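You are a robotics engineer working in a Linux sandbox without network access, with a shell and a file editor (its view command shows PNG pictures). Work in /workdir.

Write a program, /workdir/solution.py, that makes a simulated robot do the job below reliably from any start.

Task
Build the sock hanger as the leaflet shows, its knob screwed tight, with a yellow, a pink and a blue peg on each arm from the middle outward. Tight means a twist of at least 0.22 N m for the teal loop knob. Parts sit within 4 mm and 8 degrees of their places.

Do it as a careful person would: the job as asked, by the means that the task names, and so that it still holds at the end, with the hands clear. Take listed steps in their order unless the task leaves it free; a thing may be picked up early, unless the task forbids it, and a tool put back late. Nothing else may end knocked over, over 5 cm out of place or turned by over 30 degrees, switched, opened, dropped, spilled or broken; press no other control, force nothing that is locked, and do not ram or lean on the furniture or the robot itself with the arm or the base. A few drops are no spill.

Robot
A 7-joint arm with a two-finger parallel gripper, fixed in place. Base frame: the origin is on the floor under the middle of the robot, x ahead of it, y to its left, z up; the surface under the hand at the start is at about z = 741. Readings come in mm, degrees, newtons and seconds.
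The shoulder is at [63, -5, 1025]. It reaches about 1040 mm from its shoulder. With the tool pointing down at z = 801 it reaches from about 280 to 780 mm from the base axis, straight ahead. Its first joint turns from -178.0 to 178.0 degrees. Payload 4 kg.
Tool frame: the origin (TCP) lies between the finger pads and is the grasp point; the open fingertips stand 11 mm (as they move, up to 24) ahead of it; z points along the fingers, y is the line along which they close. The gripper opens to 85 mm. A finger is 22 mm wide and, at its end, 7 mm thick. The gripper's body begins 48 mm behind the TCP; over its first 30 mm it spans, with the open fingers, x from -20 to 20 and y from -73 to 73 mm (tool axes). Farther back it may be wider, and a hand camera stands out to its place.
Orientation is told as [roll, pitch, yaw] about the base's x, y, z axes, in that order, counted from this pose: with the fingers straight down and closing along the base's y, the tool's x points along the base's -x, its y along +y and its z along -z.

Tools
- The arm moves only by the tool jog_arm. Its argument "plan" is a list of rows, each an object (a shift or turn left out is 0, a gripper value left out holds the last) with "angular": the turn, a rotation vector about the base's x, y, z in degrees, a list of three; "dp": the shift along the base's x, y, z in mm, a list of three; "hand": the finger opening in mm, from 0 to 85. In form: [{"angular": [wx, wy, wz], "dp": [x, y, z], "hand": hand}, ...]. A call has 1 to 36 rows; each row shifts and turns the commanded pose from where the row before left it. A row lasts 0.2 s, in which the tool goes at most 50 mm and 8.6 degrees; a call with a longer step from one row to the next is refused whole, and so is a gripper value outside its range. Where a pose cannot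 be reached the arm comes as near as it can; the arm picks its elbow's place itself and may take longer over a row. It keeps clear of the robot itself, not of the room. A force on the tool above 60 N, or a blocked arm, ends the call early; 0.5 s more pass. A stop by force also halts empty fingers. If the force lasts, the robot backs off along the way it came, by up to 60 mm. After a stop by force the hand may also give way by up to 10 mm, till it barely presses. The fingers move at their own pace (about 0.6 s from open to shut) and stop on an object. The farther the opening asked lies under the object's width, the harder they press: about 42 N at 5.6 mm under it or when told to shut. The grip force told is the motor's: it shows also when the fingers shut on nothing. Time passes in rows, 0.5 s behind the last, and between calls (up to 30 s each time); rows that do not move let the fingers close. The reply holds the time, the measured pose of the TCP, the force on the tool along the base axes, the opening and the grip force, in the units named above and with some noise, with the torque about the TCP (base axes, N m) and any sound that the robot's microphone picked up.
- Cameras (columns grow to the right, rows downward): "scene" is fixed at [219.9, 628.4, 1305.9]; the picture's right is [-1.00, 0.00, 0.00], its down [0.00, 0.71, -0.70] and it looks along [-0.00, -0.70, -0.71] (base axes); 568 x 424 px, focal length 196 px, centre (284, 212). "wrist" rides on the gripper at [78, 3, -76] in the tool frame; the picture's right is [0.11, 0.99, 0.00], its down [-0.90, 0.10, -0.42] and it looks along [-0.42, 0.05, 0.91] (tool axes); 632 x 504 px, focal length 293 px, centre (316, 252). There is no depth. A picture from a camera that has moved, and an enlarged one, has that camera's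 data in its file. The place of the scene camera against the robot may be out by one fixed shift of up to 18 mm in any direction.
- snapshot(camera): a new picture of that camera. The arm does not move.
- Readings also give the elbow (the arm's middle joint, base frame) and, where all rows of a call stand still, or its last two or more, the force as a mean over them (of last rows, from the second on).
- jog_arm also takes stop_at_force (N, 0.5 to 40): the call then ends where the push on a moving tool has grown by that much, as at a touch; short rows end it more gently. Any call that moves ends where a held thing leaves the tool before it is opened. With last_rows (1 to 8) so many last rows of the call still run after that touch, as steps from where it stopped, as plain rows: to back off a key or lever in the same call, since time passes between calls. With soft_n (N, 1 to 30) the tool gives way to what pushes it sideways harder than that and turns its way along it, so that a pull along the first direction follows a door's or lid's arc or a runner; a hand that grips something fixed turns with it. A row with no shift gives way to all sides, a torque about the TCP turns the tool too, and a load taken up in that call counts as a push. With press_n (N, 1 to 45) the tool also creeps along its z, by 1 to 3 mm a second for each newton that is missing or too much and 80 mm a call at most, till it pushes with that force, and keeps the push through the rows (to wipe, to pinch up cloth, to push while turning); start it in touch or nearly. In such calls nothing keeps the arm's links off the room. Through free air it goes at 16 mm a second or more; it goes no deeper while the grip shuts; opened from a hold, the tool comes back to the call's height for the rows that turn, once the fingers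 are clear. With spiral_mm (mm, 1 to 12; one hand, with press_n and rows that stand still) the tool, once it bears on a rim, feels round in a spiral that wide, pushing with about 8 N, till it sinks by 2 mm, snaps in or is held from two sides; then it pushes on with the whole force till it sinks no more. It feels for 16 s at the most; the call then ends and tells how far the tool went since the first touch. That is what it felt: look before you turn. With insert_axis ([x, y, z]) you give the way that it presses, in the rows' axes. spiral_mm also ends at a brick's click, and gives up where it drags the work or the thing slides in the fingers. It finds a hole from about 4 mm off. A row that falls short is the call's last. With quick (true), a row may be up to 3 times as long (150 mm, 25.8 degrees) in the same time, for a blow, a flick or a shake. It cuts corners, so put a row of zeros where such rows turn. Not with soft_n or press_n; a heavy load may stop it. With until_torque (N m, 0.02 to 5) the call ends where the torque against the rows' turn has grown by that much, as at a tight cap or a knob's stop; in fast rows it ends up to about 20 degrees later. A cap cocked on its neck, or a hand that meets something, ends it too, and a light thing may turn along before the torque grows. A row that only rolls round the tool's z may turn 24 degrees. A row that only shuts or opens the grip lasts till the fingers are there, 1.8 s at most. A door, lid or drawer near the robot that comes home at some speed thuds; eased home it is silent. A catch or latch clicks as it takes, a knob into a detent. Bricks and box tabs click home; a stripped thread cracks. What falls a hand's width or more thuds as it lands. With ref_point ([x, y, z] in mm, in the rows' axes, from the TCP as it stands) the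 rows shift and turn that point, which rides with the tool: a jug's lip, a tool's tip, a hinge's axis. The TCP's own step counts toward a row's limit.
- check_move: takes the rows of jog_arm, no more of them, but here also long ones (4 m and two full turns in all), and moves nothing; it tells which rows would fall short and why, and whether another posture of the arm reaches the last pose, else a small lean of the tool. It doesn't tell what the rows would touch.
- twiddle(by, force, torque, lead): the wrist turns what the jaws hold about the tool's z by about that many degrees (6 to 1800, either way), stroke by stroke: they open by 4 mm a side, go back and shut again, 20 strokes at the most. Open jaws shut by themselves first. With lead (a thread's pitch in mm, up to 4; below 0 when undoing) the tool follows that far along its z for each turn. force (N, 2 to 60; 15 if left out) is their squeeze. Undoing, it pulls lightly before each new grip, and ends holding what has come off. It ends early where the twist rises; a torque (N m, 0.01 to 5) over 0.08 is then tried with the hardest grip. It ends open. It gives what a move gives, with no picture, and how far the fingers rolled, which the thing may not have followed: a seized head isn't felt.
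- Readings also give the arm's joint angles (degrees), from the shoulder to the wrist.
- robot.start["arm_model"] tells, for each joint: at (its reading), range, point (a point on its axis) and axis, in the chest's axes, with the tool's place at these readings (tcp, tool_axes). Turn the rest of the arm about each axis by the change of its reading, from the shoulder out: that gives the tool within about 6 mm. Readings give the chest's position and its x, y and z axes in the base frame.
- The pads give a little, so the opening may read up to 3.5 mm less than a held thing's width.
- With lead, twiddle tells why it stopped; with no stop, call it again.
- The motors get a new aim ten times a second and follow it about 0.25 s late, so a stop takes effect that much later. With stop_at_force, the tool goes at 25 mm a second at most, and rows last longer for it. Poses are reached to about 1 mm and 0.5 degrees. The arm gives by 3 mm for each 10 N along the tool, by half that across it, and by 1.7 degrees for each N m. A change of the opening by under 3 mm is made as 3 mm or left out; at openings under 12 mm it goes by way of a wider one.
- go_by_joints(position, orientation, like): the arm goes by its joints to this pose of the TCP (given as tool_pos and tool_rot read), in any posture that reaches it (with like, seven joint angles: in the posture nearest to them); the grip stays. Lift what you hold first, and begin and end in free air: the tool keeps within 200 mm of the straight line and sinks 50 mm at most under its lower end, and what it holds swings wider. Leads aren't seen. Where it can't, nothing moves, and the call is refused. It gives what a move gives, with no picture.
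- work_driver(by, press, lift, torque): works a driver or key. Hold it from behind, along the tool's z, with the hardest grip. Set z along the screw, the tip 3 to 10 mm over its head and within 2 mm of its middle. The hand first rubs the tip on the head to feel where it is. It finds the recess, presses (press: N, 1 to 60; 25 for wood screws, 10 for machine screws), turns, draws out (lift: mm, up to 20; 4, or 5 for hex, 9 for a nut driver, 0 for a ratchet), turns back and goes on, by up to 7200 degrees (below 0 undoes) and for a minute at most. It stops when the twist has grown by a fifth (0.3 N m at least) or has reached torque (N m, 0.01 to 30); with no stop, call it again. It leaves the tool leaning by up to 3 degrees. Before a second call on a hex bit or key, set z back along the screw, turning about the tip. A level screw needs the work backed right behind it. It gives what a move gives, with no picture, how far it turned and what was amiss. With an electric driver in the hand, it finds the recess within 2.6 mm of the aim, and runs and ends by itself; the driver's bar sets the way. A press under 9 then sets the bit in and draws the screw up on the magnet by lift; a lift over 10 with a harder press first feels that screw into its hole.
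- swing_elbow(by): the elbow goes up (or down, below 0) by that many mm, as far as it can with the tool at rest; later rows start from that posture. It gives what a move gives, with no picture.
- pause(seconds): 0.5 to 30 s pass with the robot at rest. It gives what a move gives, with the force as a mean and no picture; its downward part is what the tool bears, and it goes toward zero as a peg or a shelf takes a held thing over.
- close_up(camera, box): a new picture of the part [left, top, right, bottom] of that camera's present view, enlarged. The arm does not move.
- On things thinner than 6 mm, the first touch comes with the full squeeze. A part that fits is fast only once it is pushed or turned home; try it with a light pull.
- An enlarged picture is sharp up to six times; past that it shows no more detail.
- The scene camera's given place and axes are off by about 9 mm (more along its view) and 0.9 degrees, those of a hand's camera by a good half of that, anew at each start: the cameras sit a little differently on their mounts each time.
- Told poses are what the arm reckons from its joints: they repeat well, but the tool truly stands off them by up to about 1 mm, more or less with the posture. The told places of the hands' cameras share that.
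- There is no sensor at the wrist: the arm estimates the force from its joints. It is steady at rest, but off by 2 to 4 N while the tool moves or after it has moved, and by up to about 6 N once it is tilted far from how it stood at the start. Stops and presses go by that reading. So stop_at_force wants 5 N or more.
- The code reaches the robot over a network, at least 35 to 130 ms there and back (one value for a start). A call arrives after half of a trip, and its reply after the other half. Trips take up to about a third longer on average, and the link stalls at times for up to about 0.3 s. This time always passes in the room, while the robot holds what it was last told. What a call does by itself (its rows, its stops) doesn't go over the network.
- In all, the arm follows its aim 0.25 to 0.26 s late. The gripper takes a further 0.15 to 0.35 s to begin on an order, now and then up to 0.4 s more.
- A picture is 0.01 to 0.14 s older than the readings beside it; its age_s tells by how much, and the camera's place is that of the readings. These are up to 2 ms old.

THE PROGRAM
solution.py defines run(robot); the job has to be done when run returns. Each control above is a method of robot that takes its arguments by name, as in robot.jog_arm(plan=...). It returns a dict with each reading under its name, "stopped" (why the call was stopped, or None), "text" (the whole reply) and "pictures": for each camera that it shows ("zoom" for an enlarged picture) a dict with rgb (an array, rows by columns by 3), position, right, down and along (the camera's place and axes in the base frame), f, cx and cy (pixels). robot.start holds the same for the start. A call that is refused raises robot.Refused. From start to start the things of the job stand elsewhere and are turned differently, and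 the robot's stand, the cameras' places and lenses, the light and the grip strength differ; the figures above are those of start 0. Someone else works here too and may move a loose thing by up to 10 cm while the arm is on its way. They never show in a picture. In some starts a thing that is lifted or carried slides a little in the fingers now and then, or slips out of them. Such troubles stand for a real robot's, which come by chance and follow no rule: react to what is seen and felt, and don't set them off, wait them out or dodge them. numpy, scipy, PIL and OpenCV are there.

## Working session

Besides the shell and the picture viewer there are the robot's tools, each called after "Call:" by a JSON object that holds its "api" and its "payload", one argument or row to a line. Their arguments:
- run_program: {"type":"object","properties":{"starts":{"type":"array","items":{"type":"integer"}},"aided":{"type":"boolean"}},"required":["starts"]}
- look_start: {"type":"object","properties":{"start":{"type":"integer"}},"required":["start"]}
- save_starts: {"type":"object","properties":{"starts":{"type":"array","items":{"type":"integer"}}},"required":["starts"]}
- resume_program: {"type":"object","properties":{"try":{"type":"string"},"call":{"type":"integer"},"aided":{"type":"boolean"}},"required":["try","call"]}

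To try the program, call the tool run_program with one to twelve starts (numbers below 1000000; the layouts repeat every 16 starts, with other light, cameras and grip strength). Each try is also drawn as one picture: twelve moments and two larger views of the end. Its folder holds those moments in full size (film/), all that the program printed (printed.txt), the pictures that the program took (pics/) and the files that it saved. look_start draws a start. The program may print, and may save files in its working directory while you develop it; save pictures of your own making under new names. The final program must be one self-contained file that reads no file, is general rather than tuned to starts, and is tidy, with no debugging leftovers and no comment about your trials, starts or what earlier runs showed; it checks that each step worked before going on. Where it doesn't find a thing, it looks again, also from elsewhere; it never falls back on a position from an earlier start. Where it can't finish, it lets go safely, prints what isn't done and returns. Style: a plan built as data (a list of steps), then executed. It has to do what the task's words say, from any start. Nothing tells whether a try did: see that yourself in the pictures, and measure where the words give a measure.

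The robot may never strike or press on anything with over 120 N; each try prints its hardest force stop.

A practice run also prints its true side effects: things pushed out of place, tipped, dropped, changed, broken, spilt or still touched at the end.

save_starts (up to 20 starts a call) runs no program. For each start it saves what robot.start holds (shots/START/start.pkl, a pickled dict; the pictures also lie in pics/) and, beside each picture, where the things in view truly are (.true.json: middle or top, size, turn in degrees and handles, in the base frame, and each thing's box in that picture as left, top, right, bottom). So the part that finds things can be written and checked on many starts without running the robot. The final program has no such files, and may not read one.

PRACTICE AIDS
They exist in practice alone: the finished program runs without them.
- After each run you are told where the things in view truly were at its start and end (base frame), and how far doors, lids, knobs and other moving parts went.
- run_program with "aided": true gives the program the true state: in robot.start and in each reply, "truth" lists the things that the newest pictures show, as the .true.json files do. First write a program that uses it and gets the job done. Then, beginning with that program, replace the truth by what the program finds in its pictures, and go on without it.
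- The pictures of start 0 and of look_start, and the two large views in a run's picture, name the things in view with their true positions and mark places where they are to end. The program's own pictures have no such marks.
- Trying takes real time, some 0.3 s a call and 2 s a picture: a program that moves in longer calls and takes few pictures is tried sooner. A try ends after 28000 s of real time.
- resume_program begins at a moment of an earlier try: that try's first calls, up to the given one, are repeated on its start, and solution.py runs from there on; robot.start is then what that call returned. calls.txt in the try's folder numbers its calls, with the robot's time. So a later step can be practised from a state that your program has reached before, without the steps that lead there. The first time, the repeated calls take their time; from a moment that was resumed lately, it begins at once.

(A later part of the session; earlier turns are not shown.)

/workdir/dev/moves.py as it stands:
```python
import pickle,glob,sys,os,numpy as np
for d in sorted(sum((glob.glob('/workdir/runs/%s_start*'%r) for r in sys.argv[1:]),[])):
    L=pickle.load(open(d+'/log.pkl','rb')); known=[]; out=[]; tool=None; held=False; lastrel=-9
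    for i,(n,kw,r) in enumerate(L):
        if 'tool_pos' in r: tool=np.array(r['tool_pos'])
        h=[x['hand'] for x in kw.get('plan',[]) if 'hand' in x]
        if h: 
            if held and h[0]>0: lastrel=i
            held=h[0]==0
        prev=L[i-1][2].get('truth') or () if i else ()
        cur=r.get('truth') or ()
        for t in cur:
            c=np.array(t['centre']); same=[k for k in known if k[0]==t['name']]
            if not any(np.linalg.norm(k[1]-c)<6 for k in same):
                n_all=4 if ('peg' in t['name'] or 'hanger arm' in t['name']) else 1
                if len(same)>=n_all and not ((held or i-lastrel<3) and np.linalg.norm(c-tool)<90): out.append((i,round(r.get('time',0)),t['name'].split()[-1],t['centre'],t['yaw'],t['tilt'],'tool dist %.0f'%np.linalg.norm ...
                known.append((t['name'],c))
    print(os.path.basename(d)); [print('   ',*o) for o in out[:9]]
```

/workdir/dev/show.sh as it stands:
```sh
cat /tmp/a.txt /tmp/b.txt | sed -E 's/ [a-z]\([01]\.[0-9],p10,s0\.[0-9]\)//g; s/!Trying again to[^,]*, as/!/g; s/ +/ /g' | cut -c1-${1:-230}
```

Call:
{"api": "run_program", "payload": {
  "starts": [0,1,2,4,5,6,7,10,11,12,13,14],
  "aided": true
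}}

```text
start 0: the program ran to its end; ended at 1341 s after 768 calls; force stops 0; side effects: none; picture: runs/020_start0/film.png
truly, at the start (base frame, mm): sock hanger stand middle [478.0, 185.0, 838.0], turned -121.0 degrees; teal hanger arm middle [538.0, 578.0, 772.0], turned 1.0 degrees; teal hanger arm middle [517.0, 518.0, 772.0], turned -13.0 degrees; teal hanger arm middle [515.0, 463.0, 772.0], turned 0.0 degrees; teal hanger arm middle [493.0, 413.0, 772.0], turned -13.0 degrees; white hub cover middle [664.0, 506.0, 763.0], turned 47.0 degrees; teal loop knob middle [637.0, 412.0, 773.0], turned 55.0 degrees; yellow hanging peg middle [563.0, -141.0, 790.0], turned 71.0 degrees; yellow hanging peg middle [392.0, -140.0, 790.0], turned -116.0 degrees; yellow hanging peg middle [499.0, -71.0, 790.0], turned 73.0 degrees; yellow hanging peg middle [591.0, -49.0, 790.0], turned 73.0 degrees; pink hanging peg middle [420.0, -47.0, 790.0], turned -103.0 degrees; pink hanging peg middle [549.0, -187.0, 790.0], turned 73.0 degrees; pink hanging peg middle [406.0, -94.0, 790.0], turned 66.0 degrees; pink hanging peg middle [513.0, -25.0, 790.0], turned 73.0 degrees; blue hanging peg middle [470.0, -163.0, 790.0], turned 74.0 degrees
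truly, at the end (base frame, mm): sock hanger stand middle [478.0, 185.0, 838.0], turned -128.0 degrees; teal hanger arm middle [467.0, 275.0, 895.0], turned 97.0 degrees; teal hanger arm middle [388.0, 175.0, 895.0], turned -174.0 degrees; teal hanger arm middle [490.0, 95.0, 895.0], turned -82.0 degrees; teal hanger arm middle [568.0, 196.0, 895.0], turned 7.0 degrees; white hub cover middle [477.0, 185.0, 917.0], turned 112.0 degrees; teal loop knob middle [478.0, 185.0, 943.0], turned 69.0 degrees; yellow hanging peg middle [469.0, 257.0, 894.0], turned 96.0 degrees; yellow hanging peg middle [488.0, 114.0, 894.0], turned -83.0 degrees; yellow hanging peg middle [550.0, 195.0, 894.0], turned 6.0 degrees; yellow hanging peg middle [406.0, 177.0, 894.0], turned -175.0 degrees; pink hanging peg middle [465.0, 295.0, 894.0], turned -83.0 degrees; pink hanging peg middle [588.0, 199.0, 894.0], turned 6.0 degrees; pink hanging peg middle [368.0, 173.0, 894.0], turned -174.0 degrees; pink hanging peg middle [492.0, 76.0, 894.0], turned 96.0 degrees; blue hanging peg middle [461.0, 333.0, 894.0], turned 97.0 degrees

start 1: the program ran to its end; ended at 380 s after 190 calls; force stops 0; side effects: socks arm2 is still touched; picture: runs/020_start1/film.png
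truly, at the start (base frame, mm): sock hanger stand middle [524.0, 89.0, 847.0], turned 6.0 degrees; teal hanger arm middle [533.0, 582.0, 778.0], turned -14.0 degrees; teal hanger arm middle [524.0, 522.0, 778.0], turned 2.0 degrees; teal hanger arm middle [526.0, 458.0, 778.0], turned -3.0 degrees; teal hanger arm middle [515.0, 407.0, 776.0], turned -5.0 degrees; white hub cover middle [681.0, 526.0, 769.0], turned 37.0 degrees; teal loop knob middle [647.0, 432.0, 773.0], turned 109.0 degrees; yellow hanging peg middle [662.0, -212.0, 797.0], turned 79.0 degrees; yellow hanging peg middle [486.0, -228.0, 797.0], turned 79.0 degrees; yellow hanging peg middle [589.0, -147.0, 797.0], turned -93.0 degrees; yellow hanging peg middle [682.0, -115.0, 797.0], turned 79.0 degrees; pink hanging peg middle [506.0, -130.0, 797.0], turned 79.0 degrees; pink hanging peg middle [653.0, -261.0, 797.0], turned 79.0 degrees; pink hanging peg middle [496.0, -179.0, 797.0], turned 79.0 degrees; pink hanging peg middle [599.0, -98.0, 797.0], turned -99.0 degrees; blue hanging peg middle [569.0, -245.0, 797.0], turned 79.0 degrees
truly, at the end (base frame, mm): sock hanger stand middle [521.0, 90.0, 847.0], turned 9.0 degrees; teal hanger arm middle [465.0, 13.0, 904.0], turned -126.0 degrees; teal hanger arm middle [445.0, 145.0, 904.0], turned 144.0 degrees; teal hanger arm middle [692.0, 505.0, 843.0], turned -162.0 degrees; teal hanger arm middle [576.0, 166.0, 904.0], turned 54.0 degrees; white hub cover middle [681.0, 526.0, 769.0], turned 37.0 degrees; teal loop knob middle [647.0, 432.0, 773.0], turned 91.0 degrees; hanger arm board middle [577.0, 483.0, 765.0], turned -93.0 degrees; sock hanger leaflet middle [902.0, 99.0, 879.0], turned -82.0 degrees; blue whale t-shirt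 middle [1078.0, 604.0, 777.0], its own corners (two of the hem, then the upper outer ends) [[1046.0, 592.0, 755.0], [1072.0, 586.0, 748.0], [1138.0, 519.0, 747.0], [1049.0, 703.0, 748.0]], the middle of its top edge [1121.0, 621.0, 748.0], 21% lying open

start 2: the program ran to its end; ended at 1484 s after 830 calls; force stops 0; side effects: socks peg blue3 is still touched; picture: runs/020_start2/film.png
truly, at the start (base frame, mm): sock hanger stand middle [590.0, 281.0, 836.0], turned -66.0 degrees; teal hanger arm middle [556.0, 718.0, 772.0], turned -4.0 degrees; teal hanger arm middle [549.0, 660.0, 772.0], turned 7.0 degrees; teal hanger arm middle [560.0, 616.0, 772.0], turned 1.0 degrees; teal hanger arm middle [498.0, 557.0, 770.0], turned -23.0 degrees; white hub cover middle [695.0, 676.0, 763.0], turned 34.0 degrees; teal loop knob middle [701.0, 459.0, 764.0], turned -1.0 degrees; yellow hanging peg middle [601.0, -68.0, 790.0], turned 93.0 degrees; yellow hanging peg middle [445.0, -122.0, 790.0], turned 92.0 degrees; yellow hanging peg middle [520.0, -25.0, 790.0], turned -79.0 degrees; yellow hanging peg middle [597.0, 25.0, 790.0], turned 98.0 degrees; pink hanging peg middle [440.0, -29.0, 790.0], turned 93.0 degrees; pink hanging peg middle [603.0, -115.0, 790.0], turned 93.0 degrees; pink hanging peg middle [442.0, -75.0, 790.0], turned -85.0 degrees; pink hanging peg middle [517.0, 21.0, 790.0], turned 93.0 degrees; blue hanging peg middle [524.0, -119.0, 790.0], turned 95.0 degrees
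truly, at the end (base frame, mm): sock hanger stand middle [608.0, 295.0, 847.0], turned 170.0 degrees; teal hanger arm middle [549.0, 362.0, 902.0], turned 124.0 degrees; teal hanger arm middle [527.0, 240.0, 885.0], turned -146.0 degrees; teal hanger arm middle [648.0, 215.0, 901.0], turned -56.0 degrees; teal hanger arm middle [670.0, 338.0, 919.0], turned 35.0 degrees; white hub cover middle [596.0, 286.0, 922.0], turned -30.0 degrees; teal loop knob middle [591.0, 283.0, 948.0], turned -106.0 degrees; yellow hanging peg middle [542.0, 251.0, 887.0], turned 34.0 degrees; yellow hanging peg middle [656.0, 328.0, 915.0], turned -145.0 degrees; yellow hanging peg middle [638.0, 231.0, 901.0], turned -57.0 degrees; yellow hanging peg middle [559.0, 347.0, 901.0], turned 125.0 degrees; pink hanging peg middle [659.0, 200.0, 900.0], turned 125.0 degrees; pink hanging peg middle [538.0, 377.0, 901.0], turned 124.0 degrees; pink hanging peg middle [687.0, 349.0, 922.0], turned -145.0 degrees; pink hanging peg middle [512.0, 230.0, 880.0], turned 35.0 degrees; blue hanging peg middle [680.0, 168.0, 900.0], turned 124.0 degrees

start 4: the program ran to its end; ended at 1470 s after 776 calls; force stops 0; side effects: socks peg blue2 is still touched; picture: runs/020_start4/film.png
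truly, at the start (base frame, mm): sock hanger stand middle [628.0, 326.0, 848.0], turned 115.0 degrees; teal hanger arm middle [595.0, 648.0, 780.0], turned 0.0 degrees; teal hanger arm middle [588.0, 601.0, 780.0], turned -6.0 degrees; teal hanger arm middle [590.0, 539.0, 780.0], turned 0.0 degrees; teal hanger arm middle [579.0, 486.0, 780.0], turned -2.0 degrees; white hub cover middle [732.0, 597.0, 771.0], turned -101.0 degrees; teal loop knob middle [729.0, 496.0, 782.0], turned -85.0 degrees; yellow hanging peg middle [696.0, -48.0, 799.0], turned 84.0 degrees; yellow hanging peg middle [526.0, -78.0, 799.0], turned -106.0 degrees; yellow hanging peg middle [619.0, 9.0, 799.0], turned 84.0 degrees; yellow hanging peg middle [706.0, 48.0, 799.0], turned 87.0 degrees; pink hanging peg middle [536.0, 19.0, 799.0], turned 84.0 degrees; pink hanging peg middle [690.0, -97.0, 799.0], turned 84.0 degrees; pink hanging peg middle [531.0, -30.0, 799.0], turned 84.0 degrees; pink hanging peg middle [624.0, 58.0, 799.0], turned -105.0 degrees; blue hanging peg middle [608.0, -87.0, 799.0], turned -99.0 degrees
truly, at the end (base frame, mm): sock hanger stand middle [628.0, 326.0, 848.0], turned 113.0 degrees; teal hanger arm middle [594.0, 241.0, 906.0], turned -111.0 degrees; teal hanger arm middle [713.0, 291.0, 905.0], turned -22.0 degrees; teal hanger arm middle [665.0, 411.0, 905.0], turned 66.0 degrees; teal hanger arm middle [543.0, 360.0, 905.0], turned 159.0 degrees; white hub cover middle [628.0, 326.0, 927.0], turned -37.0 degrees; teal loop knob middle [628.0, 326.0, 954.0], turned -58.0 degrees; yellow hanging peg middle [696.0, 298.0, 905.0], turned 157.0 degrees; yellow hanging peg middle [561.0, 353.0, 904.0], turned -21.0 degrees; yellow hanging peg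 middle [602.0, 259.0, 905.0], turned -112.0 degrees; yellow hanging peg middle [658.0, 394.0, 904.0], turned 65.0 degrees; pink hanging peg middle [587.0, 222.0, 906.0], turned -112.0 degrees; pink hanging peg middle [673.0, 429.0, 904.0], turned -112.0 degrees; pink hanging peg middle [524.0, 367.0, 904.0], turned 158.0 degrees; pink hanging peg middle [732.0, 284.0, 904.0], turned -21.0 degrees; blue hanging peg middle [577.0, 503.0, 768.0], turned 85.0 degrees

start 5: the program ran to its end; ended at 535 s after 227 calls; force stops 0; side effects: none; picture: runs/020_start5/film.png
truly, at the start (base frame, mm): sock hanger stand middle [584.0, 210.0, 845.0], turned 109.0 degrees; teal hanger arm middle [509.0, 648.0, 761.0], turned 105.0 degrees; teal hanger arm middle [523.0, 540.0, 780.0], turned -18.0 degrees; teal hanger arm middle [523.0, 484.0, 780.0], turned -6.0 degrees; teal hanger arm middle [488.0, 396.0, 761.0], turned -149.0 degrees; white hub cover middle [676.0, 542.0, 770.0], turned -77.0 degrees; teal loop knob middle [653.0, 434.0, 775.0], turned -126.0 degrees; yellow hanging peg middle [673.0, -145.0, 798.0], turned 85.0 degrees; yellow hanging peg middle [506.0, -177.0, 798.0], turned 92.0 degrees; yellow hanging peg middle [596.0, -90.0, 798.0], turned 75.0 degrees; yellow hanging peg middle [681.0, -50.0, 798.0], turned -86.0 degrees; pink hanging peg middle [515.0, -82.0, 798.0], turned -97.0 degrees; pink hanging peg middle [668.0, -193.0, 798.0], turned 78.0 degrees; pink hanging peg middle [511.0, -130.0, 798.0], turned 75.0 degrees; pink hanging peg middle [601.0, -42.0, 798.0], turned 89.0 degrees; blue hanging peg middle [587.0, -185.0, 798.0], turned 79.0 degrees
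truly, at the end (base frame, mm): sock hanger stand middle [584.0, 210.0, 845.0], turned 109.0 degrees; teal hanger arm middle [528.0, 634.0, 773.0], turned 153.0 degrees; teal hanger arm middle [665.0, 170.0, 900.0], turned -26.0 degrees; teal hanger arm middle [503.0, 249.0, 900.0], turned 154.0 degrees; teal hanger arm middle [545.0, 129.0, 900.0], turned -116.0 degrees; white hub cover middle [676.0, 542.0, 770.0], turned -77.0 degrees; teal loop knob middle [653.0, 435.0, 775.0], turned -42.0 degrees; yellow hanging peg middle [673.0, -145.0, 798.0], turned 85.0 degrees; yellow hanging peg middle [506.0, -177.0, 798.0], turned 92.0 degrees; yellow hanging peg middle [596.0, -90.0, 798.0], turned 75.0 degrees; yellow hanging peg middle [681.0, -50.0, 798.0], turned -86.0 degrees; pink hanging peg middle [515.0, -82.0, 798.0], turned -97.0 degrees; pink hanging peg middle [668.0, -193.0, 798.0], turned 78.0 degrees; pink hanging peg middle [511.0, -130.0, 798.0], turned 75.0 degrees; blue hanging peg middle [587.0, -185.0, 798.0], turned 79.0 degrees; blue hanging peg middle [677.0, -98.0, 798.0], turned 93.0 degrees

start 6: the program ran to its end; ended at 1116 s after 537 calls; force stops 0; side effects: socks peg yellow2 is still touched; picture: runs/020_start6/film.png
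truly, at the start (base frame, mm): sock hanger stand middle [379.0, 140.0, 826.0], turned 168.0 degrees; teal hanger arm middle [350.0, 606.0, 761.0], turned 28.0 degrees; teal hanger arm middle [362.0, 540.0, 761.0], turned 4.0 degrees; teal hanger arm middle [479.0, 523.0, 759.0], turned -156.0 degrees; teal hanger arm middle [373.0, 409.0, 751.0], turned -24.0 degrees; white hub cover middle [490.0, 604.0, 752.0], turned -2.0 degrees; teal loop knob middle [501.0, 465.0, 756.0], turned -77.0 degrees; yellow hanging peg middle [561.0, -50.0, 779.0], turned 115.0 degrees; yellow hanging peg middle [434.0, -161.0, 779.0], turned 115.0 degrees; yellow hanging peg middle [468.0, -41.0, 779.0], turned 115.0 degrees; yellow hanging peg middle [521.0, 36.0, 779.0], turned 115.0 degrees; pink hanging peg middle [394.0, -75.0, 779.0], turned 115.0 degrees; pink hanging peg middle [581.0, -93.0, 779.0], turned 115.0 degrees; pink hanging peg middle [414.0, -118.0, 779.0], turned 115.0 degrees; pink hanging peg middle [448.0, 2.0, 779.0], turned -65.0 degrees; blue hanging peg middle [508.0, -127.0, 779.0], turned 110.0 degrees
truly, at the end (base frame, mm): sock hanger stand middle [379.0, 140.0, 826.0], turned 167.0 degrees; teal hanger arm middle [303.0, 92.0, 882.0], turned -147.0 degrees; teal hanger arm middle [427.0, 64.0, 882.0], turned -57.0 degrees; teal hanger arm middle [332.0, 217.0, 882.0], turned 121.0 degrees; teal hanger arm middle [455.0, 188.0, 882.0], turned 32.0 degrees; white hub cover middle [379.0, 141.0, 904.0], turned 51.0 degrees; teal loop knob middle [379.0, 140.0, 930.0], turned -133.0 degrees; yellow hanging peg middle [342.0, 202.0, 882.0], turned 121.0 degrees; yellow hanging peg middle [418.0, 80.0, 882.0], turned -58.0 degrees; yellow hanging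 peg middle [319.0, 101.0, 940.0], turned -149.0 degrees; yellow hanging peg middle [440.0, 178.0, 881.0], turned -148.0 degrees; pink hanging peg middle [394.0, -75.0, 779.0], turned 115.0 degrees; pink hanging peg middle [581.0, -93.0, 779.0], turned 115.0 degrees; pink hanging peg middle [414.0, -118.0, 779.0], turned 115.0 degrees; pink hanging peg middle [540.0, 273.0, 739.0], turned 43.0 degrees; blue hanging peg middle [508.0, -127.0, 779.0], turned 110.0 degrees

start 7: the program ran to its end; ended at 1236 s after 716 calls; force stops 0; side effects: none; picture: runs/020_start7/film.png
truly, at the start (base frame, mm): sock hanger stand middle [439.0, 232.0, 836.0], turned 162.0 degrees; teal hanger arm middle [399.0, 541.0, 769.0], turned 8.0 degrees; teal hanger arm middle [406.0, 488.0, 769.0], turned 8.0 degrees; teal hanger arm middle [408.0, 435.0, 769.0], turned 1.0 degrees; teal hanger arm middle [416.0, 387.0, 769.0], turned 4.0 degrees; white hub cover middle [548.0, 528.0, 760.0], turned -85.0 degrees; teal loop knob middle [573.0, 390.0, 765.0], turned -83.0 degrees; yellow hanging peg middle [592.0, -75.0, 787.0], turned 97.0 degrees; yellow hanging peg middle [437.0, -144.0, 787.0], turned 97.0 degrees; yellow hanging peg middle [505.0, -38.0, 787.0], turned 97.0 degrees; yellow hanging peg middle [580.0, 20.0, 787.0], turned 89.0 degrees; pink hanging peg middle [424.0, -48.0, 787.0], turned 97.0 degrees; pink hanging peg middle [599.0, -123.0, 787.0], turned -84.0 degrees; pink hanging peg middle [430.0, -96.0, 787.0], turned 97.0 degrees; pink hanging peg middle [499.0, 10.0, 787.0], turned 106.0 degrees; blue hanging peg middle [518.0, -133.0, 787.0], turned 97.0 degrees
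truly, at the end (base frame, mm): sock hanger stand middle [441.0, 232.0, 836.0], turned 159.0 degrees; teal hanger arm middle [357.0, 197.0, 892.0], turned -158.0 degrees; teal hanger arm middle [478.0, 149.0, 892.0], turned -66.0 degrees; teal hanger arm middle [524.0, 267.0, 892.0], turned 22.0 degrees; teal hanger arm middle [404.0, 315.0, 892.0], turned 114.0 degrees; white hub cover middle [440.0, 232.0, 914.0], turned -42.0 degrees; teal loop knob middle [441.0, 232.0, 941.0], turned 62.0 degrees; yellow hanging peg middle [412.0, 298.0, 891.0], turned 114.0 degrees; yellow hanging peg middle [471.0, 166.0, 891.0], turned 114.0 degrees; yellow hanging peg middle [374.0, 204.0, 892.0], turned 23.0 degrees; yellow hanging peg middle [507.0, 260.0, 892.0], turned -159.0 degrees; pink hanging peg middle [339.0, 190.0, 892.0], turned 23.0 degrees; pink hanging peg middle [544.0, 274.0, 891.0], turned 22.0 degrees; pink hanging peg middle [396.0, 333.0, 892.0], turned 114.0 degrees; pink hanging peg middle [487.0, 131.0, 891.0], turned 114.0 degrees; blue hanging peg middle [303.0, 176.0, 891.0], turned 22.0 degrees

start 10: the program ran to its end; ended at 876 s after 464 calls; force stops 0; side effects: none; picture: runs/020_start10/film.png
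truly, at the start (base frame, mm): sock hanger stand middle [611.0, 244.0, 834.0], turned -148.0 degrees; teal hanger arm middle [507.0, 657.0, 751.0], turned 144.0 degrees; teal hanger arm middle [538.0, 550.0, 770.0], turned -4.0 degrees; teal hanger arm middle [542.0, 493.0, 770.0], turned 0.0 degrees; teal hanger arm middle [530.0, 446.0, 770.0], turned -4.0 degrees; white hub cover middle [680.0, 559.0, 761.0], turned -54.0 degrees; teal loop knob middle [666.0, 441.0, 765.0], turned -148.0 degrees; yellow hanging peg middle [655.0, -96.0, 787.0], turned 80.0 degrees; yellow hanging peg middle [497.0, -144.0, 787.0], turned 90.0 degrees; yellow hanging peg middle [575.0, -50.0, 787.0], turned -80.0 degrees; yellow hanging peg middle [654.0, -4.0, 787.0], turned 90.0 degrees; pink hanging peg middle [496.0, -51.0, 787.0], turned 90.0 degrees; pink hanging peg middle [655.0, -143.0, 787.0], turned -100.0 degrees; pink hanging peg middle [497.0, -97.0, 787.0], turned -94.0 degrees; pink hanging peg middle [575.0, -4.0, 787.0], turned -93.0 degrees; blue hanging peg middle [576.0, -143.0, 787.0], turned 86.0 degrees
truly, at the end (base frame, mm): sock hanger stand middle [611.0, 244.0, 834.0], turned -148.0 degrees; teal hanger arm middle [697.0, 224.0, 886.0], turned -13.0 degrees; teal hanger arm middle [631.0, 329.0, 886.0], turned 77.0 degrees; teal hanger arm middle [526.0, 263.0, 886.0], turned 167.0 degrees; teal hanger arm middle [592.0, 158.0, 886.0], turned -103.0 degrees; white hub cover middle [612.0, 243.0, 910.0], turned 25.0 degrees; teal loop knob middle [493.0, 346.0, 756.0], turned -123.0 degrees; yellow hanging peg middle [655.0, -96.0, 787.0], turned 80.0 degrees; yellow hanging peg middle [497.0, -144.0, 787.0], turned 90.0 degrees; yellow hanging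 peg middle [575.0, -50.0, 787.0], turned -80.0 degrees; yellow hanging peg middle [654.0, -4.0, 787.0], turned 90.0 degrees; pink hanging peg middle [496.0, -51.0, 787.0], turned 90.0 degrees; pink hanging peg middle [655.0, -143.0, 787.0], turned -100.0 degrees; pink hanging peg middle [497.0, -97.0, 787.0], turned -94.0 degrees; pink hanging peg middle [575.0, -4.0, 787.0], turned -93.0 degrees; blue hanging peg middle [576.0, -143.0, 787.0], turned 86.0 degrees
solution.py:1862: UserWarning: Gimbal lock detected. Setting third angle to zero since it is not possible to uniquely determine all angles.
  note("set down", move.goal.frame)  #D

start 11: the program ran to its end; ended at 546 s after 284 calls; force stops 0; side effects: none; picture: runs/020_start11/film.png
truly, at the start (base frame, mm): sock hanger stand middle [462.0, 345.0, 841.0], turned 47.0 degrees; teal hanger arm middle [483.0, 744.0, 752.0], turned 105.0 degrees; teal hanger arm middle [520.0, 644.0, 772.0], turned 19.0 degrees; teal hanger arm middle [521.0, 589.0, 772.0], turned 19.0 degrees; teal hanger arm middle [546.0, 529.0, 772.0], turned 22.0 degrees; white hub cover middle [660.0, 694.0, 762.0], turned 61.0 degrees; teal loop knob middle [675.0, 558.0, 767.0], turned -164.0 degrees; yellow hanging peg middle [607.0, -38.0, 791.0], turned 80.0 degrees; yellow hanging peg middle [430.0, -32.0, 791.0], turned -102.0 degrees; yellow hanging peg middle [542.0, 36.0, 791.0], turned 72.0 degrees; yellow hanging peg middle [638.0, 57.0, 791.0], turned 72.0 degrees; pink hanging peg middle [461.0, 63.0, 791.0], turned -117.0 degrees; pink hanging peg middle [591.0, -85.0, 791.0], turned 62.0 degrees; pink hanging peg middle [445.0, 16.0, 791.0], turned 81.0 degrees; pink hanging peg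 middle [557.0, 84.0, 791.0], turned 72.0 degrees; blue hanging peg middle [510.0, -59.0, 791.0], turned -115.0 degrees
truly, at the end (base frame, mm): sock hanger stand middle [462.0, 345.0, 841.0], turned 47.0 degrees; teal hanger arm middle [466.0, 251.0, 897.0], turned -88.0 degrees; teal hanger arm middle [368.0, 341.0, 897.0], turned -178.0 degrees; teal hanger arm middle [556.0, 349.0, 897.0], turned 2.0 degrees; teal hanger arm middle [458.0, 439.0, 897.0], turned 92.0 degrees; white hub cover middle [461.0, 345.0, 923.0], turned 92.0 degrees; teal loop knob middle [628.0, 615.0, 767.0], turned -162.0 degrees; yellow hanging peg middle [607.0, -38.0, 791.0], turned 80.0 degrees; yellow hanging peg middle [430.0, -32.0, 791.0], turned -102.0 degrees; yellow hanging peg middle [542.0, 36.0, 791.0], turned 72.0 degrees; yellow hanging peg middle [638.0, 57.0, 791.0], turned 72.0 degrees; pink hanging peg middle [461.0, 63.0, 791.0], turned -117.0 degrees; pink hanging peg middle [591.0, -85.0, 791.0], turned 62.0 degrees; pink hanging peg middle [445.0, 16.0, 791.0], turned 81.0 degrees; pink hanging peg middle [557.0, 84.0, 791.0], turned 72.0 degrees; blue hanging peg middle [510.0, -59.0, 791.0], turned -115.0 degrees

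start 12: the program ran to its end; ended at 1633 s after 778 calls; force stops 0; side effects: none; picture: runs/020_start12/film.png
truly, at the start (base frame, mm): sock hanger stand middle [699.0, 152.0, 841.0], turned -106.0 degrees; teal hanger arm middle [567.0, 481.0, 773.0], turned 26.0 degrees; teal hanger arm middle [623.0, 435.0, 775.0], turned 3.0 degrees; teal hanger arm middle [627.0, 382.0, 775.0], turned 3.0 degrees; teal hanger arm middle [630.0, 329.0, 775.0], turned 3.0 degrees; white hub cover middle [765.0, 464.0, 766.0], turned -56.0 degrees; teal loop knob middle [673.0, 259.0, 761.0], turned 46.0 degrees; yellow hanging peg middle [681.0, -173.0, 793.0], turned -105.0 degrees; yellow hanging peg middle [515.0, -201.0, 793.0], turned 83.0 degrees; yellow hanging peg middle [606.0, -117.0, 793.0], turned 83.0 degrees; yellow hanging peg middle [692.0, -79.0, 793.0], turned 83.0 degrees; pink hanging peg middle [527.0, -107.0, 793.0], turned 85.0 degrees; pink hanging peg middle [675.0, -220.0, 793.0], turned 83.0 degrees; pink hanging peg middle [521.0, -154.0, 793.0], turned 83.0 degrees; pink hanging peg middle [612.0, -70.0, 793.0], turned -96.0 degrees; blue hanging peg middle [595.0, -211.0, 793.0], turned 83.0 degrees
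truly, at the end (base frame, mm): sock hanger stand middle [694.0, 149.0, 841.0], turned -105.0 degrees; teal hanger arm middle [617.0, 104.0, 896.0], turned -150.0 degrees; teal hanger arm middle [771.0, 194.0, 896.0], turned 30.0 degrees; teal hanger arm middle [647.0, 225.0, 896.0], turned 122.0 degrees; teal hanger arm middle [735.0, 70.0, 896.0], turned -64.0 degrees; white hub cover middle [693.0, 150.0, 918.0], turned -35.0 degrees; teal loop knob middle [694.0, 149.0, 944.0], turned 92.0 degrees; yellow hanging peg middle [657.0, 210.0, 896.0], turned -58.0 degrees; yellow hanging peg middle [633.0, 113.0, 895.0], turned -150.0 degrees; yellow hanging peg middle [582.0, 258.0, 750.0], turned 179.0 degrees; yellow hanging peg middle [783.0, 46.0, 750.0], turned -30.0 degrees; pink hanging peg middle [527.0, -107.0, 793.0], turned 85.0 degrees; pink hanging peg middle [675.0, -220.0, 793.0], turned 83.0 degrees; pink hanging peg middle [521.0, -154.0, 793.0], turned 83.0 degrees; pink hanging peg middle [612.0, -70.0, 793.0], turned -96.0 degrees; blue hanging peg middle [595.0, -211.0, 793.0], turned 83.0 degrees
solution.py:1730: UserWarning: Gimbal lock detected. Setting third angle to zero since it is not possible to uniquely determine all angles.
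  note("take", part.kind, part.frame, "grip", grip.frame, grip.width, grip.cost, self.planner.play(part, grip))  #D

start 13: the program ran to its end; ended at 951 s after 459 calls; force stops 0; side effects: socks peg pink3 is still touched; picture: runs/020_start13/film.png
truly, at the start (base frame, mm): sock hanger stand middle [618.0, 322.0, 844.0], turned -145.0 degrees; teal hanger arm middle [500.0, 687.0, 779.0], turned 7.0 degrees; teal hanger arm middle [512.0, 647.0, 779.0], turned 9.0 degrees; teal hanger arm middle [512.0, 583.0, 779.0], turned 7.0 degrees; teal hanger arm middle [525.0, 525.0, 779.0], turned 20.0 degrees; white hub cover middle [645.0, 673.0, 770.0], turned 26.0 degrees; teal loop knob middle [668.0, 579.0, 780.0], turned 6.0 degrees; yellow hanging peg middle [731.0, 56.0, 797.0], turned 99.0 degrees; yellow hanging peg middle [580.0, -16.0, 797.0], turned 99.0 degrees; yellow hanging peg middle [644.0, 90.0, 797.0], turned 99.0 degrees; yellow hanging peg middle [715.0, 149.0, 797.0], turned -74.0 degrees; pink hanging peg middle [565.0, 77.0, 797.0], turned 108.0 degrees; pink hanging peg middle [738.0, 10.0, 797.0], turned 95.0 degrees; pink hanging peg middle [573.0, 30.0, 797.0], turned 99.0 degrees; pink hanging peg middle [636.0, 136.0, 797.0], turned -73.0 degrees; blue hanging peg middle [659.0, -3.0, 797.0], turned -77.0 degrees
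truly, at the end (base frame, mm): sock hanger stand middle [618.0, 322.0, 844.0], turned -145.0 degrees; teal hanger arm middle [531.0, 338.0, 900.0], turned 170.0 degrees; teal hanger arm middle [602.0, 235.0, 900.0], turned -100.0 degrees; teal hanger arm middle [632.0, 410.0, 900.0], turned 81.0 degrees; teal hanger arm middle [706.0, 307.0, 900.0], turned -10.0 degrees; white hub cover middle [617.0, 322.0, 921.0], turned -95.0 degrees; teal loop knob middle [618.0, 322.0, 947.0], turned -76.0 degrees; yellow hanging peg middle [688.0, 310.0, 899.0], turned 170.0 degrees; yellow hanging peg middle [605.0, 253.0, 899.0], turned 80.0 degrees; yellow hanging peg middle [629.0, 392.0, 899.0], turned 80.0 degrees; yellow hanging peg middle [548.0, 334.0, 899.0], turned -10.0 degrees; pink hanging peg middle [565.0, 76.0, 797.0], turned 108.0 degrees; pink hanging peg middle [738.0, 10.0, 797.0], turned 95.0 degrees; pink hanging peg middle [573.0, 30.0, 797.0], turned 99.0 degrees; pink hanging peg middle [619.0, 130.0, 1016.0], turned -73.0 degrees; blue hanging peg middle [659.0, -3.0, 797.0], turned -77.0 degrees

start 14: the program ran to its end; ended at 1124 s after 490 calls; force stops 0; side effects: none; picture: runs/020_start14/film.png
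truly, at the start (base frame, mm): sock hanger stand middle [489.0, 359.0, 835.0], turned 83.0 degrees; teal hanger arm middle [459.0, 733.0, 751.0], turned 160.0 degrees; teal hanger arm middle [474.0, 652.0, 770.0], turned -6.0 degrees; teal hanger arm middle [456.0, 603.0, 770.0], turned -4.0 degrees; teal hanger arm middle [465.0, 548.0, 770.0], turned -18.0 degrees; white hub cover middle [610.0, 663.0, 761.0], turned 39.0 degrees; teal loop knob middle [591.0, 574.0, 771.0], turned -115.0 degrees; yellow hanging peg middle [613.0, -11.0, 788.0], turned 98.0 degrees; yellow hanging peg middle [461.0, -79.0, 788.0], turned -77.0 degrees; yellow hanging peg middle [528.0, 25.0, 788.0], turned 98.0 degrees; yellow hanging peg middle [601.0, 82.0, 788.0], turned 98.0 degrees; pink hanging peg middle [448.0, 14.0, 788.0], turned 98.0 degrees; pink hanging peg middle [620.0, -58.0, 788.0], turned 98.0 degrees; pink hanging peg middle [454.0, -33.0, 788.0], turned 106.0 degrees; pink hanging peg middle [521.0, 72.0, 788.0], turned 107.0 degrees; blue hanging peg middle [540.0, -69.0, 788.0], turned -91.0 degrees
truly, at the end (base frame, mm): sock hanger stand middle [462.0, 403.0, 835.0], turned 87.0 degrees; teal hanger arm middle [459.0, 733.0, 751.0], turned 160.0 degrees; teal hanger arm middle [474.0, 652.0, 770.0], turned -6.0 degrees; teal hanger arm middle [456.0, 603.0, 770.0], turned -4.0 degrees; teal hanger arm middle [465.0, 548.0, 770.0], turned -18.0 degrees; white hub cover middle [610.0, 663.0, 761.0], turned 39.0 degrees; teal loop knob middle [591.0, 574.0, 771.0], turned -115.0 degrees; yellow hanging peg middle [613.0, -11.0, 788.0], turned 98.0 degrees; yellow hanging peg middle [461.0, -79.0, 788.0], turned -77.0 degrees; yellow hanging peg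 middle [528.0, 25.0, 788.0], turned 98.0 degrees; yellow hanging peg middle [601.0, 82.0, 788.0], turned 98.0 degrees; pink hanging peg middle [448.0, 14.0, 788.0], turned 98.0 degrees; pink hanging peg middle [620.0, -58.0, 788.0], turned 98.0 degrees; pink hanging peg middle [454.0, -33.0, 788.0], turned 106.0 degrees; pink hanging peg middle [521.0, 72.0, 788.0], turned 107.0 degrees; blue hanging peg middle [540.0, -69.0, 788.0], turned -91.0 degrees
```

```bash
cd /workdir; cat > dev/sum.sh <<'E'
for d in $(ls -d runs/$1_start* | sort -V); do echo "== $d"; grep -hE "Trying|Stopped|built|CRASH|Error|not clear|Looking" $d/out.txt | sed -E 's/Trying again to [^,]*, as/!/; s/Not done.*//' | tr '\n' ' ' | cut -c1-${2:-520}; echo; done
E
sh dev/sum.sh 020; rm /tmp/b.txt; touch /tmp/b.txt; sh dev/show.sh | awk '{print $1, ($0~/ ok /)}' | sort | uniq -c; sh dev/show.sh 90| grep -v " ok "
```

```text
== runs/020_start0
[200] ! the knob does not lie as expected. [765] The hanger is built. 

== runs/020_start1
[111] ! the fingers did not get the arm. [172] ! the arm was stopped: stopped in row 7: the arm was blocked (forearm on something outside); the commanded pose is now the measured one. [175] ! the arm was stopped: stopped in row 7: the arm was blocked (forearm on something outside); the commanded pose is now the measured one. [178] ! the arm was stopped: stopped in row 7: the arm was blocked (forearm on something outside); the commanded pose is now the measured one. [181] ! the arm was stopped: stopped in row 7: the

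== runs/020_start2
[365] ! the knob does not get tight. [830] ! the blue peg does not go in. [830] ! the blue peg cannot be set down with this grip. [830] ! the blue peg cannot be set down with this grip. [830] ! the blue peg cannot be set down with this grip. [830] ! the blue peg cannot be set down with this grip. [830] Stopped, as the blue peg cannot be set down with this grip.  [830] The hand is not clear, as the blue peg cannot be set down with this grip. 

== runs/020_start4
[701] ! the blue peg does not go in. [702] ! the arm does not get where it is sent. [703] ! the arm does not get where it is sent. [704] ! the arm does not get where it is sent. [776] ! the blue peg does not go in. [776] Stopped, as the blue peg cannot be set down with this grip.  [776] The hand is not clear, as the blue peg cannot be set down with this grip. 

== runs/020_start5
[154] ! the arm slipped out of the fingers. [174] ! the part is out of the hand's reach. [184] ! the part is out of the hand's reach. [201] ! the part is out of the hand's reach. [211] ! the part is out of the hand's reach. [224] Stopped, as the part is out of the hand's reach.  

== runs/020_start6
[83] ! the arm does not lie as expected. [537] ! the yellow peg does not go in. [537] ! the yellow peg cannot be set down with this grip. [537] ! the yellow peg cannot be set down with this grip. [537] ! the yellow peg cannot be set down with this grip. [537] ! the yellow peg cannot be set down with this grip. [537] Stopped, as the yellow peg cannot be set down with this grip.  [537] The hand is not clear, as the yellow peg cannot be set down with this grip. 

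== runs/020_start7
[714] The hanger is built. 

== runs/020_start10
[291] ! the knob does not lie as expected. [320] ! the knob does not lie as expected. [355] ! the knob does not lie as expected. [378] ! the knob does not lie as expected. [426] ! the knob does not lie as expected. [461] Stopped, as the knob does not lie as expected.  

== runs/020_start11
[218] ! the knob does not lie as expected. [232] ! the part is out of the hand's reach. [242] ! the part is out of the hand's reach. [255] ! the part is out of the hand's reach. [268] ! the part is out of the hand's reach. [281] Stopped, as the part is out of the hand's reach.  

== runs/020_start12
[57] ! the knob does not lie as expected. [85] ! the knob does not lie as expected. [113] ! the knob does not lie as expected. [233] ! the fingers met something on their way to the arm. [346] ! the knob does not lie as expected. [526] ! the yellow peg on arm 2 is not in its place. [640] ! the yellow peg on arm 4 is not in its place. [673] ! the part is out of the hand's reach. [683] ! the part is out of the hand's reach. [693] ! the part is out of the hand's reach. [736] ! the yellow peg does not lie as expected. [

== runs/020_start13
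[143] ! the arm slipped out of the fingers. [459] ! the arm does not get where it is sent. [459] ! the pink peg cannot be set down with this grip. [459] ! the pink peg cannot be set down with this grip. [459] ! the pink peg cannot be set down with this grip. [459] ! the pink peg cannot be set down with this grip. [459] Stopped, as the pink peg cannot be set down with this grip.  [459] The hand is not clear, as the pink peg cannot be set down with this grip. 

== runs/020_start14
[32] Looking again, as the views of the stand do not agree. [79] Looking again, as the views of the stand do not agree. [79] ! the kit was not found. [114] Looking again, as the views of the stand do not agree. [152] Looking again, as the views of the stand do not agree. [152] ! the kit was not found. [190] Looking again, as the views of the stand do not agree. [238] Looking again, as the views of the stand do not agree. [238] ! the kit was not found. [276] Looking again, as the views of the stand do not agree. [32

      1 a 0
     47 a 1
      1 c 0
     15 c 1
      1 k 0
     47 k 1
      4 u 0
     28 u 1
k 12/3 [698. 284. 762. 90. -88. 97.] FAIL the part is out of the hand's reach 20s short 0 
c 2/1 [671. 704. 752. 0. 0. -33.] FAIL the part is out of the hand's reach 6s short 0 a(1.
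a 11/2 [561. 615. 764. 90. -0. 116.] FAIL there is no clear way for the hand 10s short 0 a
u 14/1 [431. 420. 752. 180. 0. 34.] FAIL there is no clear way for the hand 8s short 0 DOW
u 15/1 [407. 547. 788. 180. 0. -2.] FAIL there is no clear way for the hand 32s short 0 DO
u 4/2 [654. 430. 772. 180. 0. 71.] FAIL the part is out of the hand's reach 10s short 0 a(
u 15/2 [ 637. 794. 761. -180. 0. -140.] FAIL there is no clear way for the hand 60s short 
```

```bash
cd /workdir && python3 dev/moves.py 020 2>&1 | cut -c1-170 | head -60; sed -n '/^\[9[0-9]\]/,/^\[17[0-9]\] Try/p' runs/020_start1/out.txt | cut -c1-150 | grep -vE "hanger|host|entered|SAVED|righted"
```

```text
020_start0
    259 580 knob [478.0, 185.0, 945.0] -173.0 0 tool dist 4
    284 667 arm [462.0, 274.0, 895.0] 100.0 0 tool dist 104
    286 669 arm [389.0, 169.0, 895.0] -170.0 0 tool dist 105
    286 669 arm [494.0, 96.0, 895.0] -80.0 0 tool dist 105
    286 669 arm [567.0, 201.0, 895.0] 10.0 0 tool dist 104
    300 686 arm [468.0, 275.0, 895.0] 96.0 0 tool dist 104
    301 687 arm [488.0, 95.0, 895.0] -84.0 0 tool dist 105
    305 692 arm [388.0, 175.0, 895.0] -174.0 0 tool dist 105
    305 692 arm [568.0, 195.0, 895.0] 6.0 0 tool dist 105
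020_start1
    105 205 arm [542.0, 516.0, 802.0] -16.0 180 tool dist 99
    184 366 arm [579.0, 164.0, 902.0] 53.0 4 tool dist 317
    187 373 arm [446.0, 146.0, 904.0] 143.0 2 tool dist 396
020_start10
020_start11
    217 426 knob [654.0, 562.0, 767.0] -168.0 90 tool dist 69
    218 0 knob [628.0, 603.0, 766.0] -137.0 128 tool dist 86
    219 429 knob [628.0, 615.0, 767.0] -162.0 90 tool dist 260
020_start12
    228 468 arm [640.0, 463.0, 775.0] 0.0 0 tool dist 100
    404 940 knob [699.0, 152.0, 945.0] 73.0 0 tool dist 6
    501 1126 stand [693.0, 157.0, 841.0] -98.0 0 tool dist 123
    501 1126 arm [765.0, 210.0, 896.0] 37.0 0 tool dist 119
    501 1126 arm [746.0, 85.0, 896.0] -53.0 0 tool dist 162
    502 1127 arm [621.0, 102.0, 896.0] -143.0 0 tool dist 125
    507 1133 peg [582.0, 258.0, 750.0] 179.0 89 tool dist 214
    620 1309 arm [771.0, 194.0, 896.0] 30.0 0 tool dist 120
    620 1309 arm [647.0, 225.0, 896.0] 122.0 0 tool dist 161
020_start13
    284 612 knob [618.0, 322.0, 950.0] 81.0 0 tool dist 5
020_start14
    12 20 stand [462.0, 403.0, 835.0] 87.0 0 tool dist 217
020_start2
    267 664 knob [590.0, 281.0, 939.0] 50.0 0 tool dist 8
    290 694 arm [549.0, 203.0, 892.0] -117.0 0 tool dist 104
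    290 694 arm [668.0, 242.0, 891.0] -27.0 0 tool dist 104
    290 694 arm [629.0, 361.0, 892.0] 63.0 0 tool dist 104
    290 694 arm [510.0, 322.0, 892.0] 153.0 0 tool dist 105
    292 696 arm [668.0, 234.0, 892.0] -31.0 0 tool dist 103
    292 696 arm [637.0, 355.0, 892.0] 59.0 0 tool dist 104
    292 696 arm [516.0, 325.0, 892.0] 149.0 0 tool dist 105
    293 697 arm [542.0, 205.0, 892.0] -123.0 0 tool dist 104
020_start4
    278 673 knob [628.0, 326.0, 954.0] -23.0 0 tool dist 4
020_start5
    154 282 arm [528.0, 634.0, 773.0] 153.0 170 tool dist 265
020_start6
    82 189 arm [347.0, 307.0, 749.0] -30.0 179 tool dist 109
    338 761 knob [379.0, 140.0, 931.0] -67.0 0 tool dist 6
020_start7
    237 520 knob [439.0, 231.0, 942.0] -83.0 0 tool dist 5
    280 635 arm [524.0, 267.0, 892.0] 23.0 0 tool dist 106
    280 635 arm [404.0, 315.0, 892.0] 114.0 0 tool dist 106
[94]   held [-0.1 -0.1  0.1 -0.4  0.   0. ] 1.00 26.00 
[94]   down 1 [-0.5 -0.6  0.5 -0.2 -0.2 -0.1] [-0.05  1.32  1.07]
[97]   sighting arm 1 [ 1.   0.1  0.3 -0.   2.4  0.3] 1.00
[97] take arm [455.3 461.8 784.4   0.3  -0.1  -3.4] grip [ 14.   0.  25. 180.   0. 180.] 26.00 0.00 10
[104]   seen [ 0.7 -0.1 -0.1 -0.5  0.4  0.1] 0.91
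[109]   shut 0.00 [ 0.2  0.2  0.   0.1 -0.2 -0.2] [ 1.   -0.02  1.06]
[111] Trying again to set the four arms into the hub, as the fingers did not get the arm.
[118]   sighting arm 3 [-0.1 -0.2 -0.1  0.  -0.1  0.1] 0.00
[118]   sighting arm 4 [-0.   0.1 -0.1 -0.  -0.  -0. ] 0.00
[125]   by joints [18.8, 9.8, -1.2, 94.4, -35.6, 62.4, 41.7] [ 19.91   9.6    0.    94.78 -36.05  62.13  41.9 ] None
[128] stock arm [ 474.5  535.1  796.4 -179.9    0.2  -16. ] 0.99
[128] take arm [464.9 598.8 784.8  -0.2  -0.  -13.7] grip [  8.9   0.   27.4 180.   24.  180. ] 26.00 0.28 10
[134]   seen [ 0.4 -0.2 -0.2 -0.1  0.3  0. ] 0.81
[139]   shut 26.00 [ 0.1  0.2 -0.5 -0.2  0.2  0.1] [0.56 0.15 1.92]
[145]   held [ 0.4 -0.2 -0.3 -0.  -0.2 -0.1] 1.00 26.00 
[147]   held [-0.   0.   0.  -0.1  0.   0. ] 0.99 26.00 
[153]   held [ 0.1 -0.  -0.   0.1  0.   0. ] 1.00 26.00 
[153]   down 1 [-0.2 -0.4  0.7  0.  -0.2  0.1] [-0.48 -1.78 -0.15]
[156]   sighting arm 3 [ 0.5 -0.1  0.3  0.1  2.2 -0.3] 1.00
[156] take arm [ 474.5  535.1  796.8 -179.9    0.2  -16. ] grip [105.   23.1  -7.2 -57.    0.  180. ] 11.81 7.05 10
[162]   seen [ 0.5  0.   0.2 -0.5 -0.1 -0.3] 0.98
[167]   shut 14.00 [ 0.   1.  -1.8 -0.3  0.1 -0. ] [-1.05 -0.12  1.92]
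[168] set down [ 620.3  482.1  793.6   39.9    0.1 -163.3]
[172] Trying again to set the four arms into the hub, as the arm was stopped: stopped in row 7: the arm was blocked (forearm on something outside); th
```

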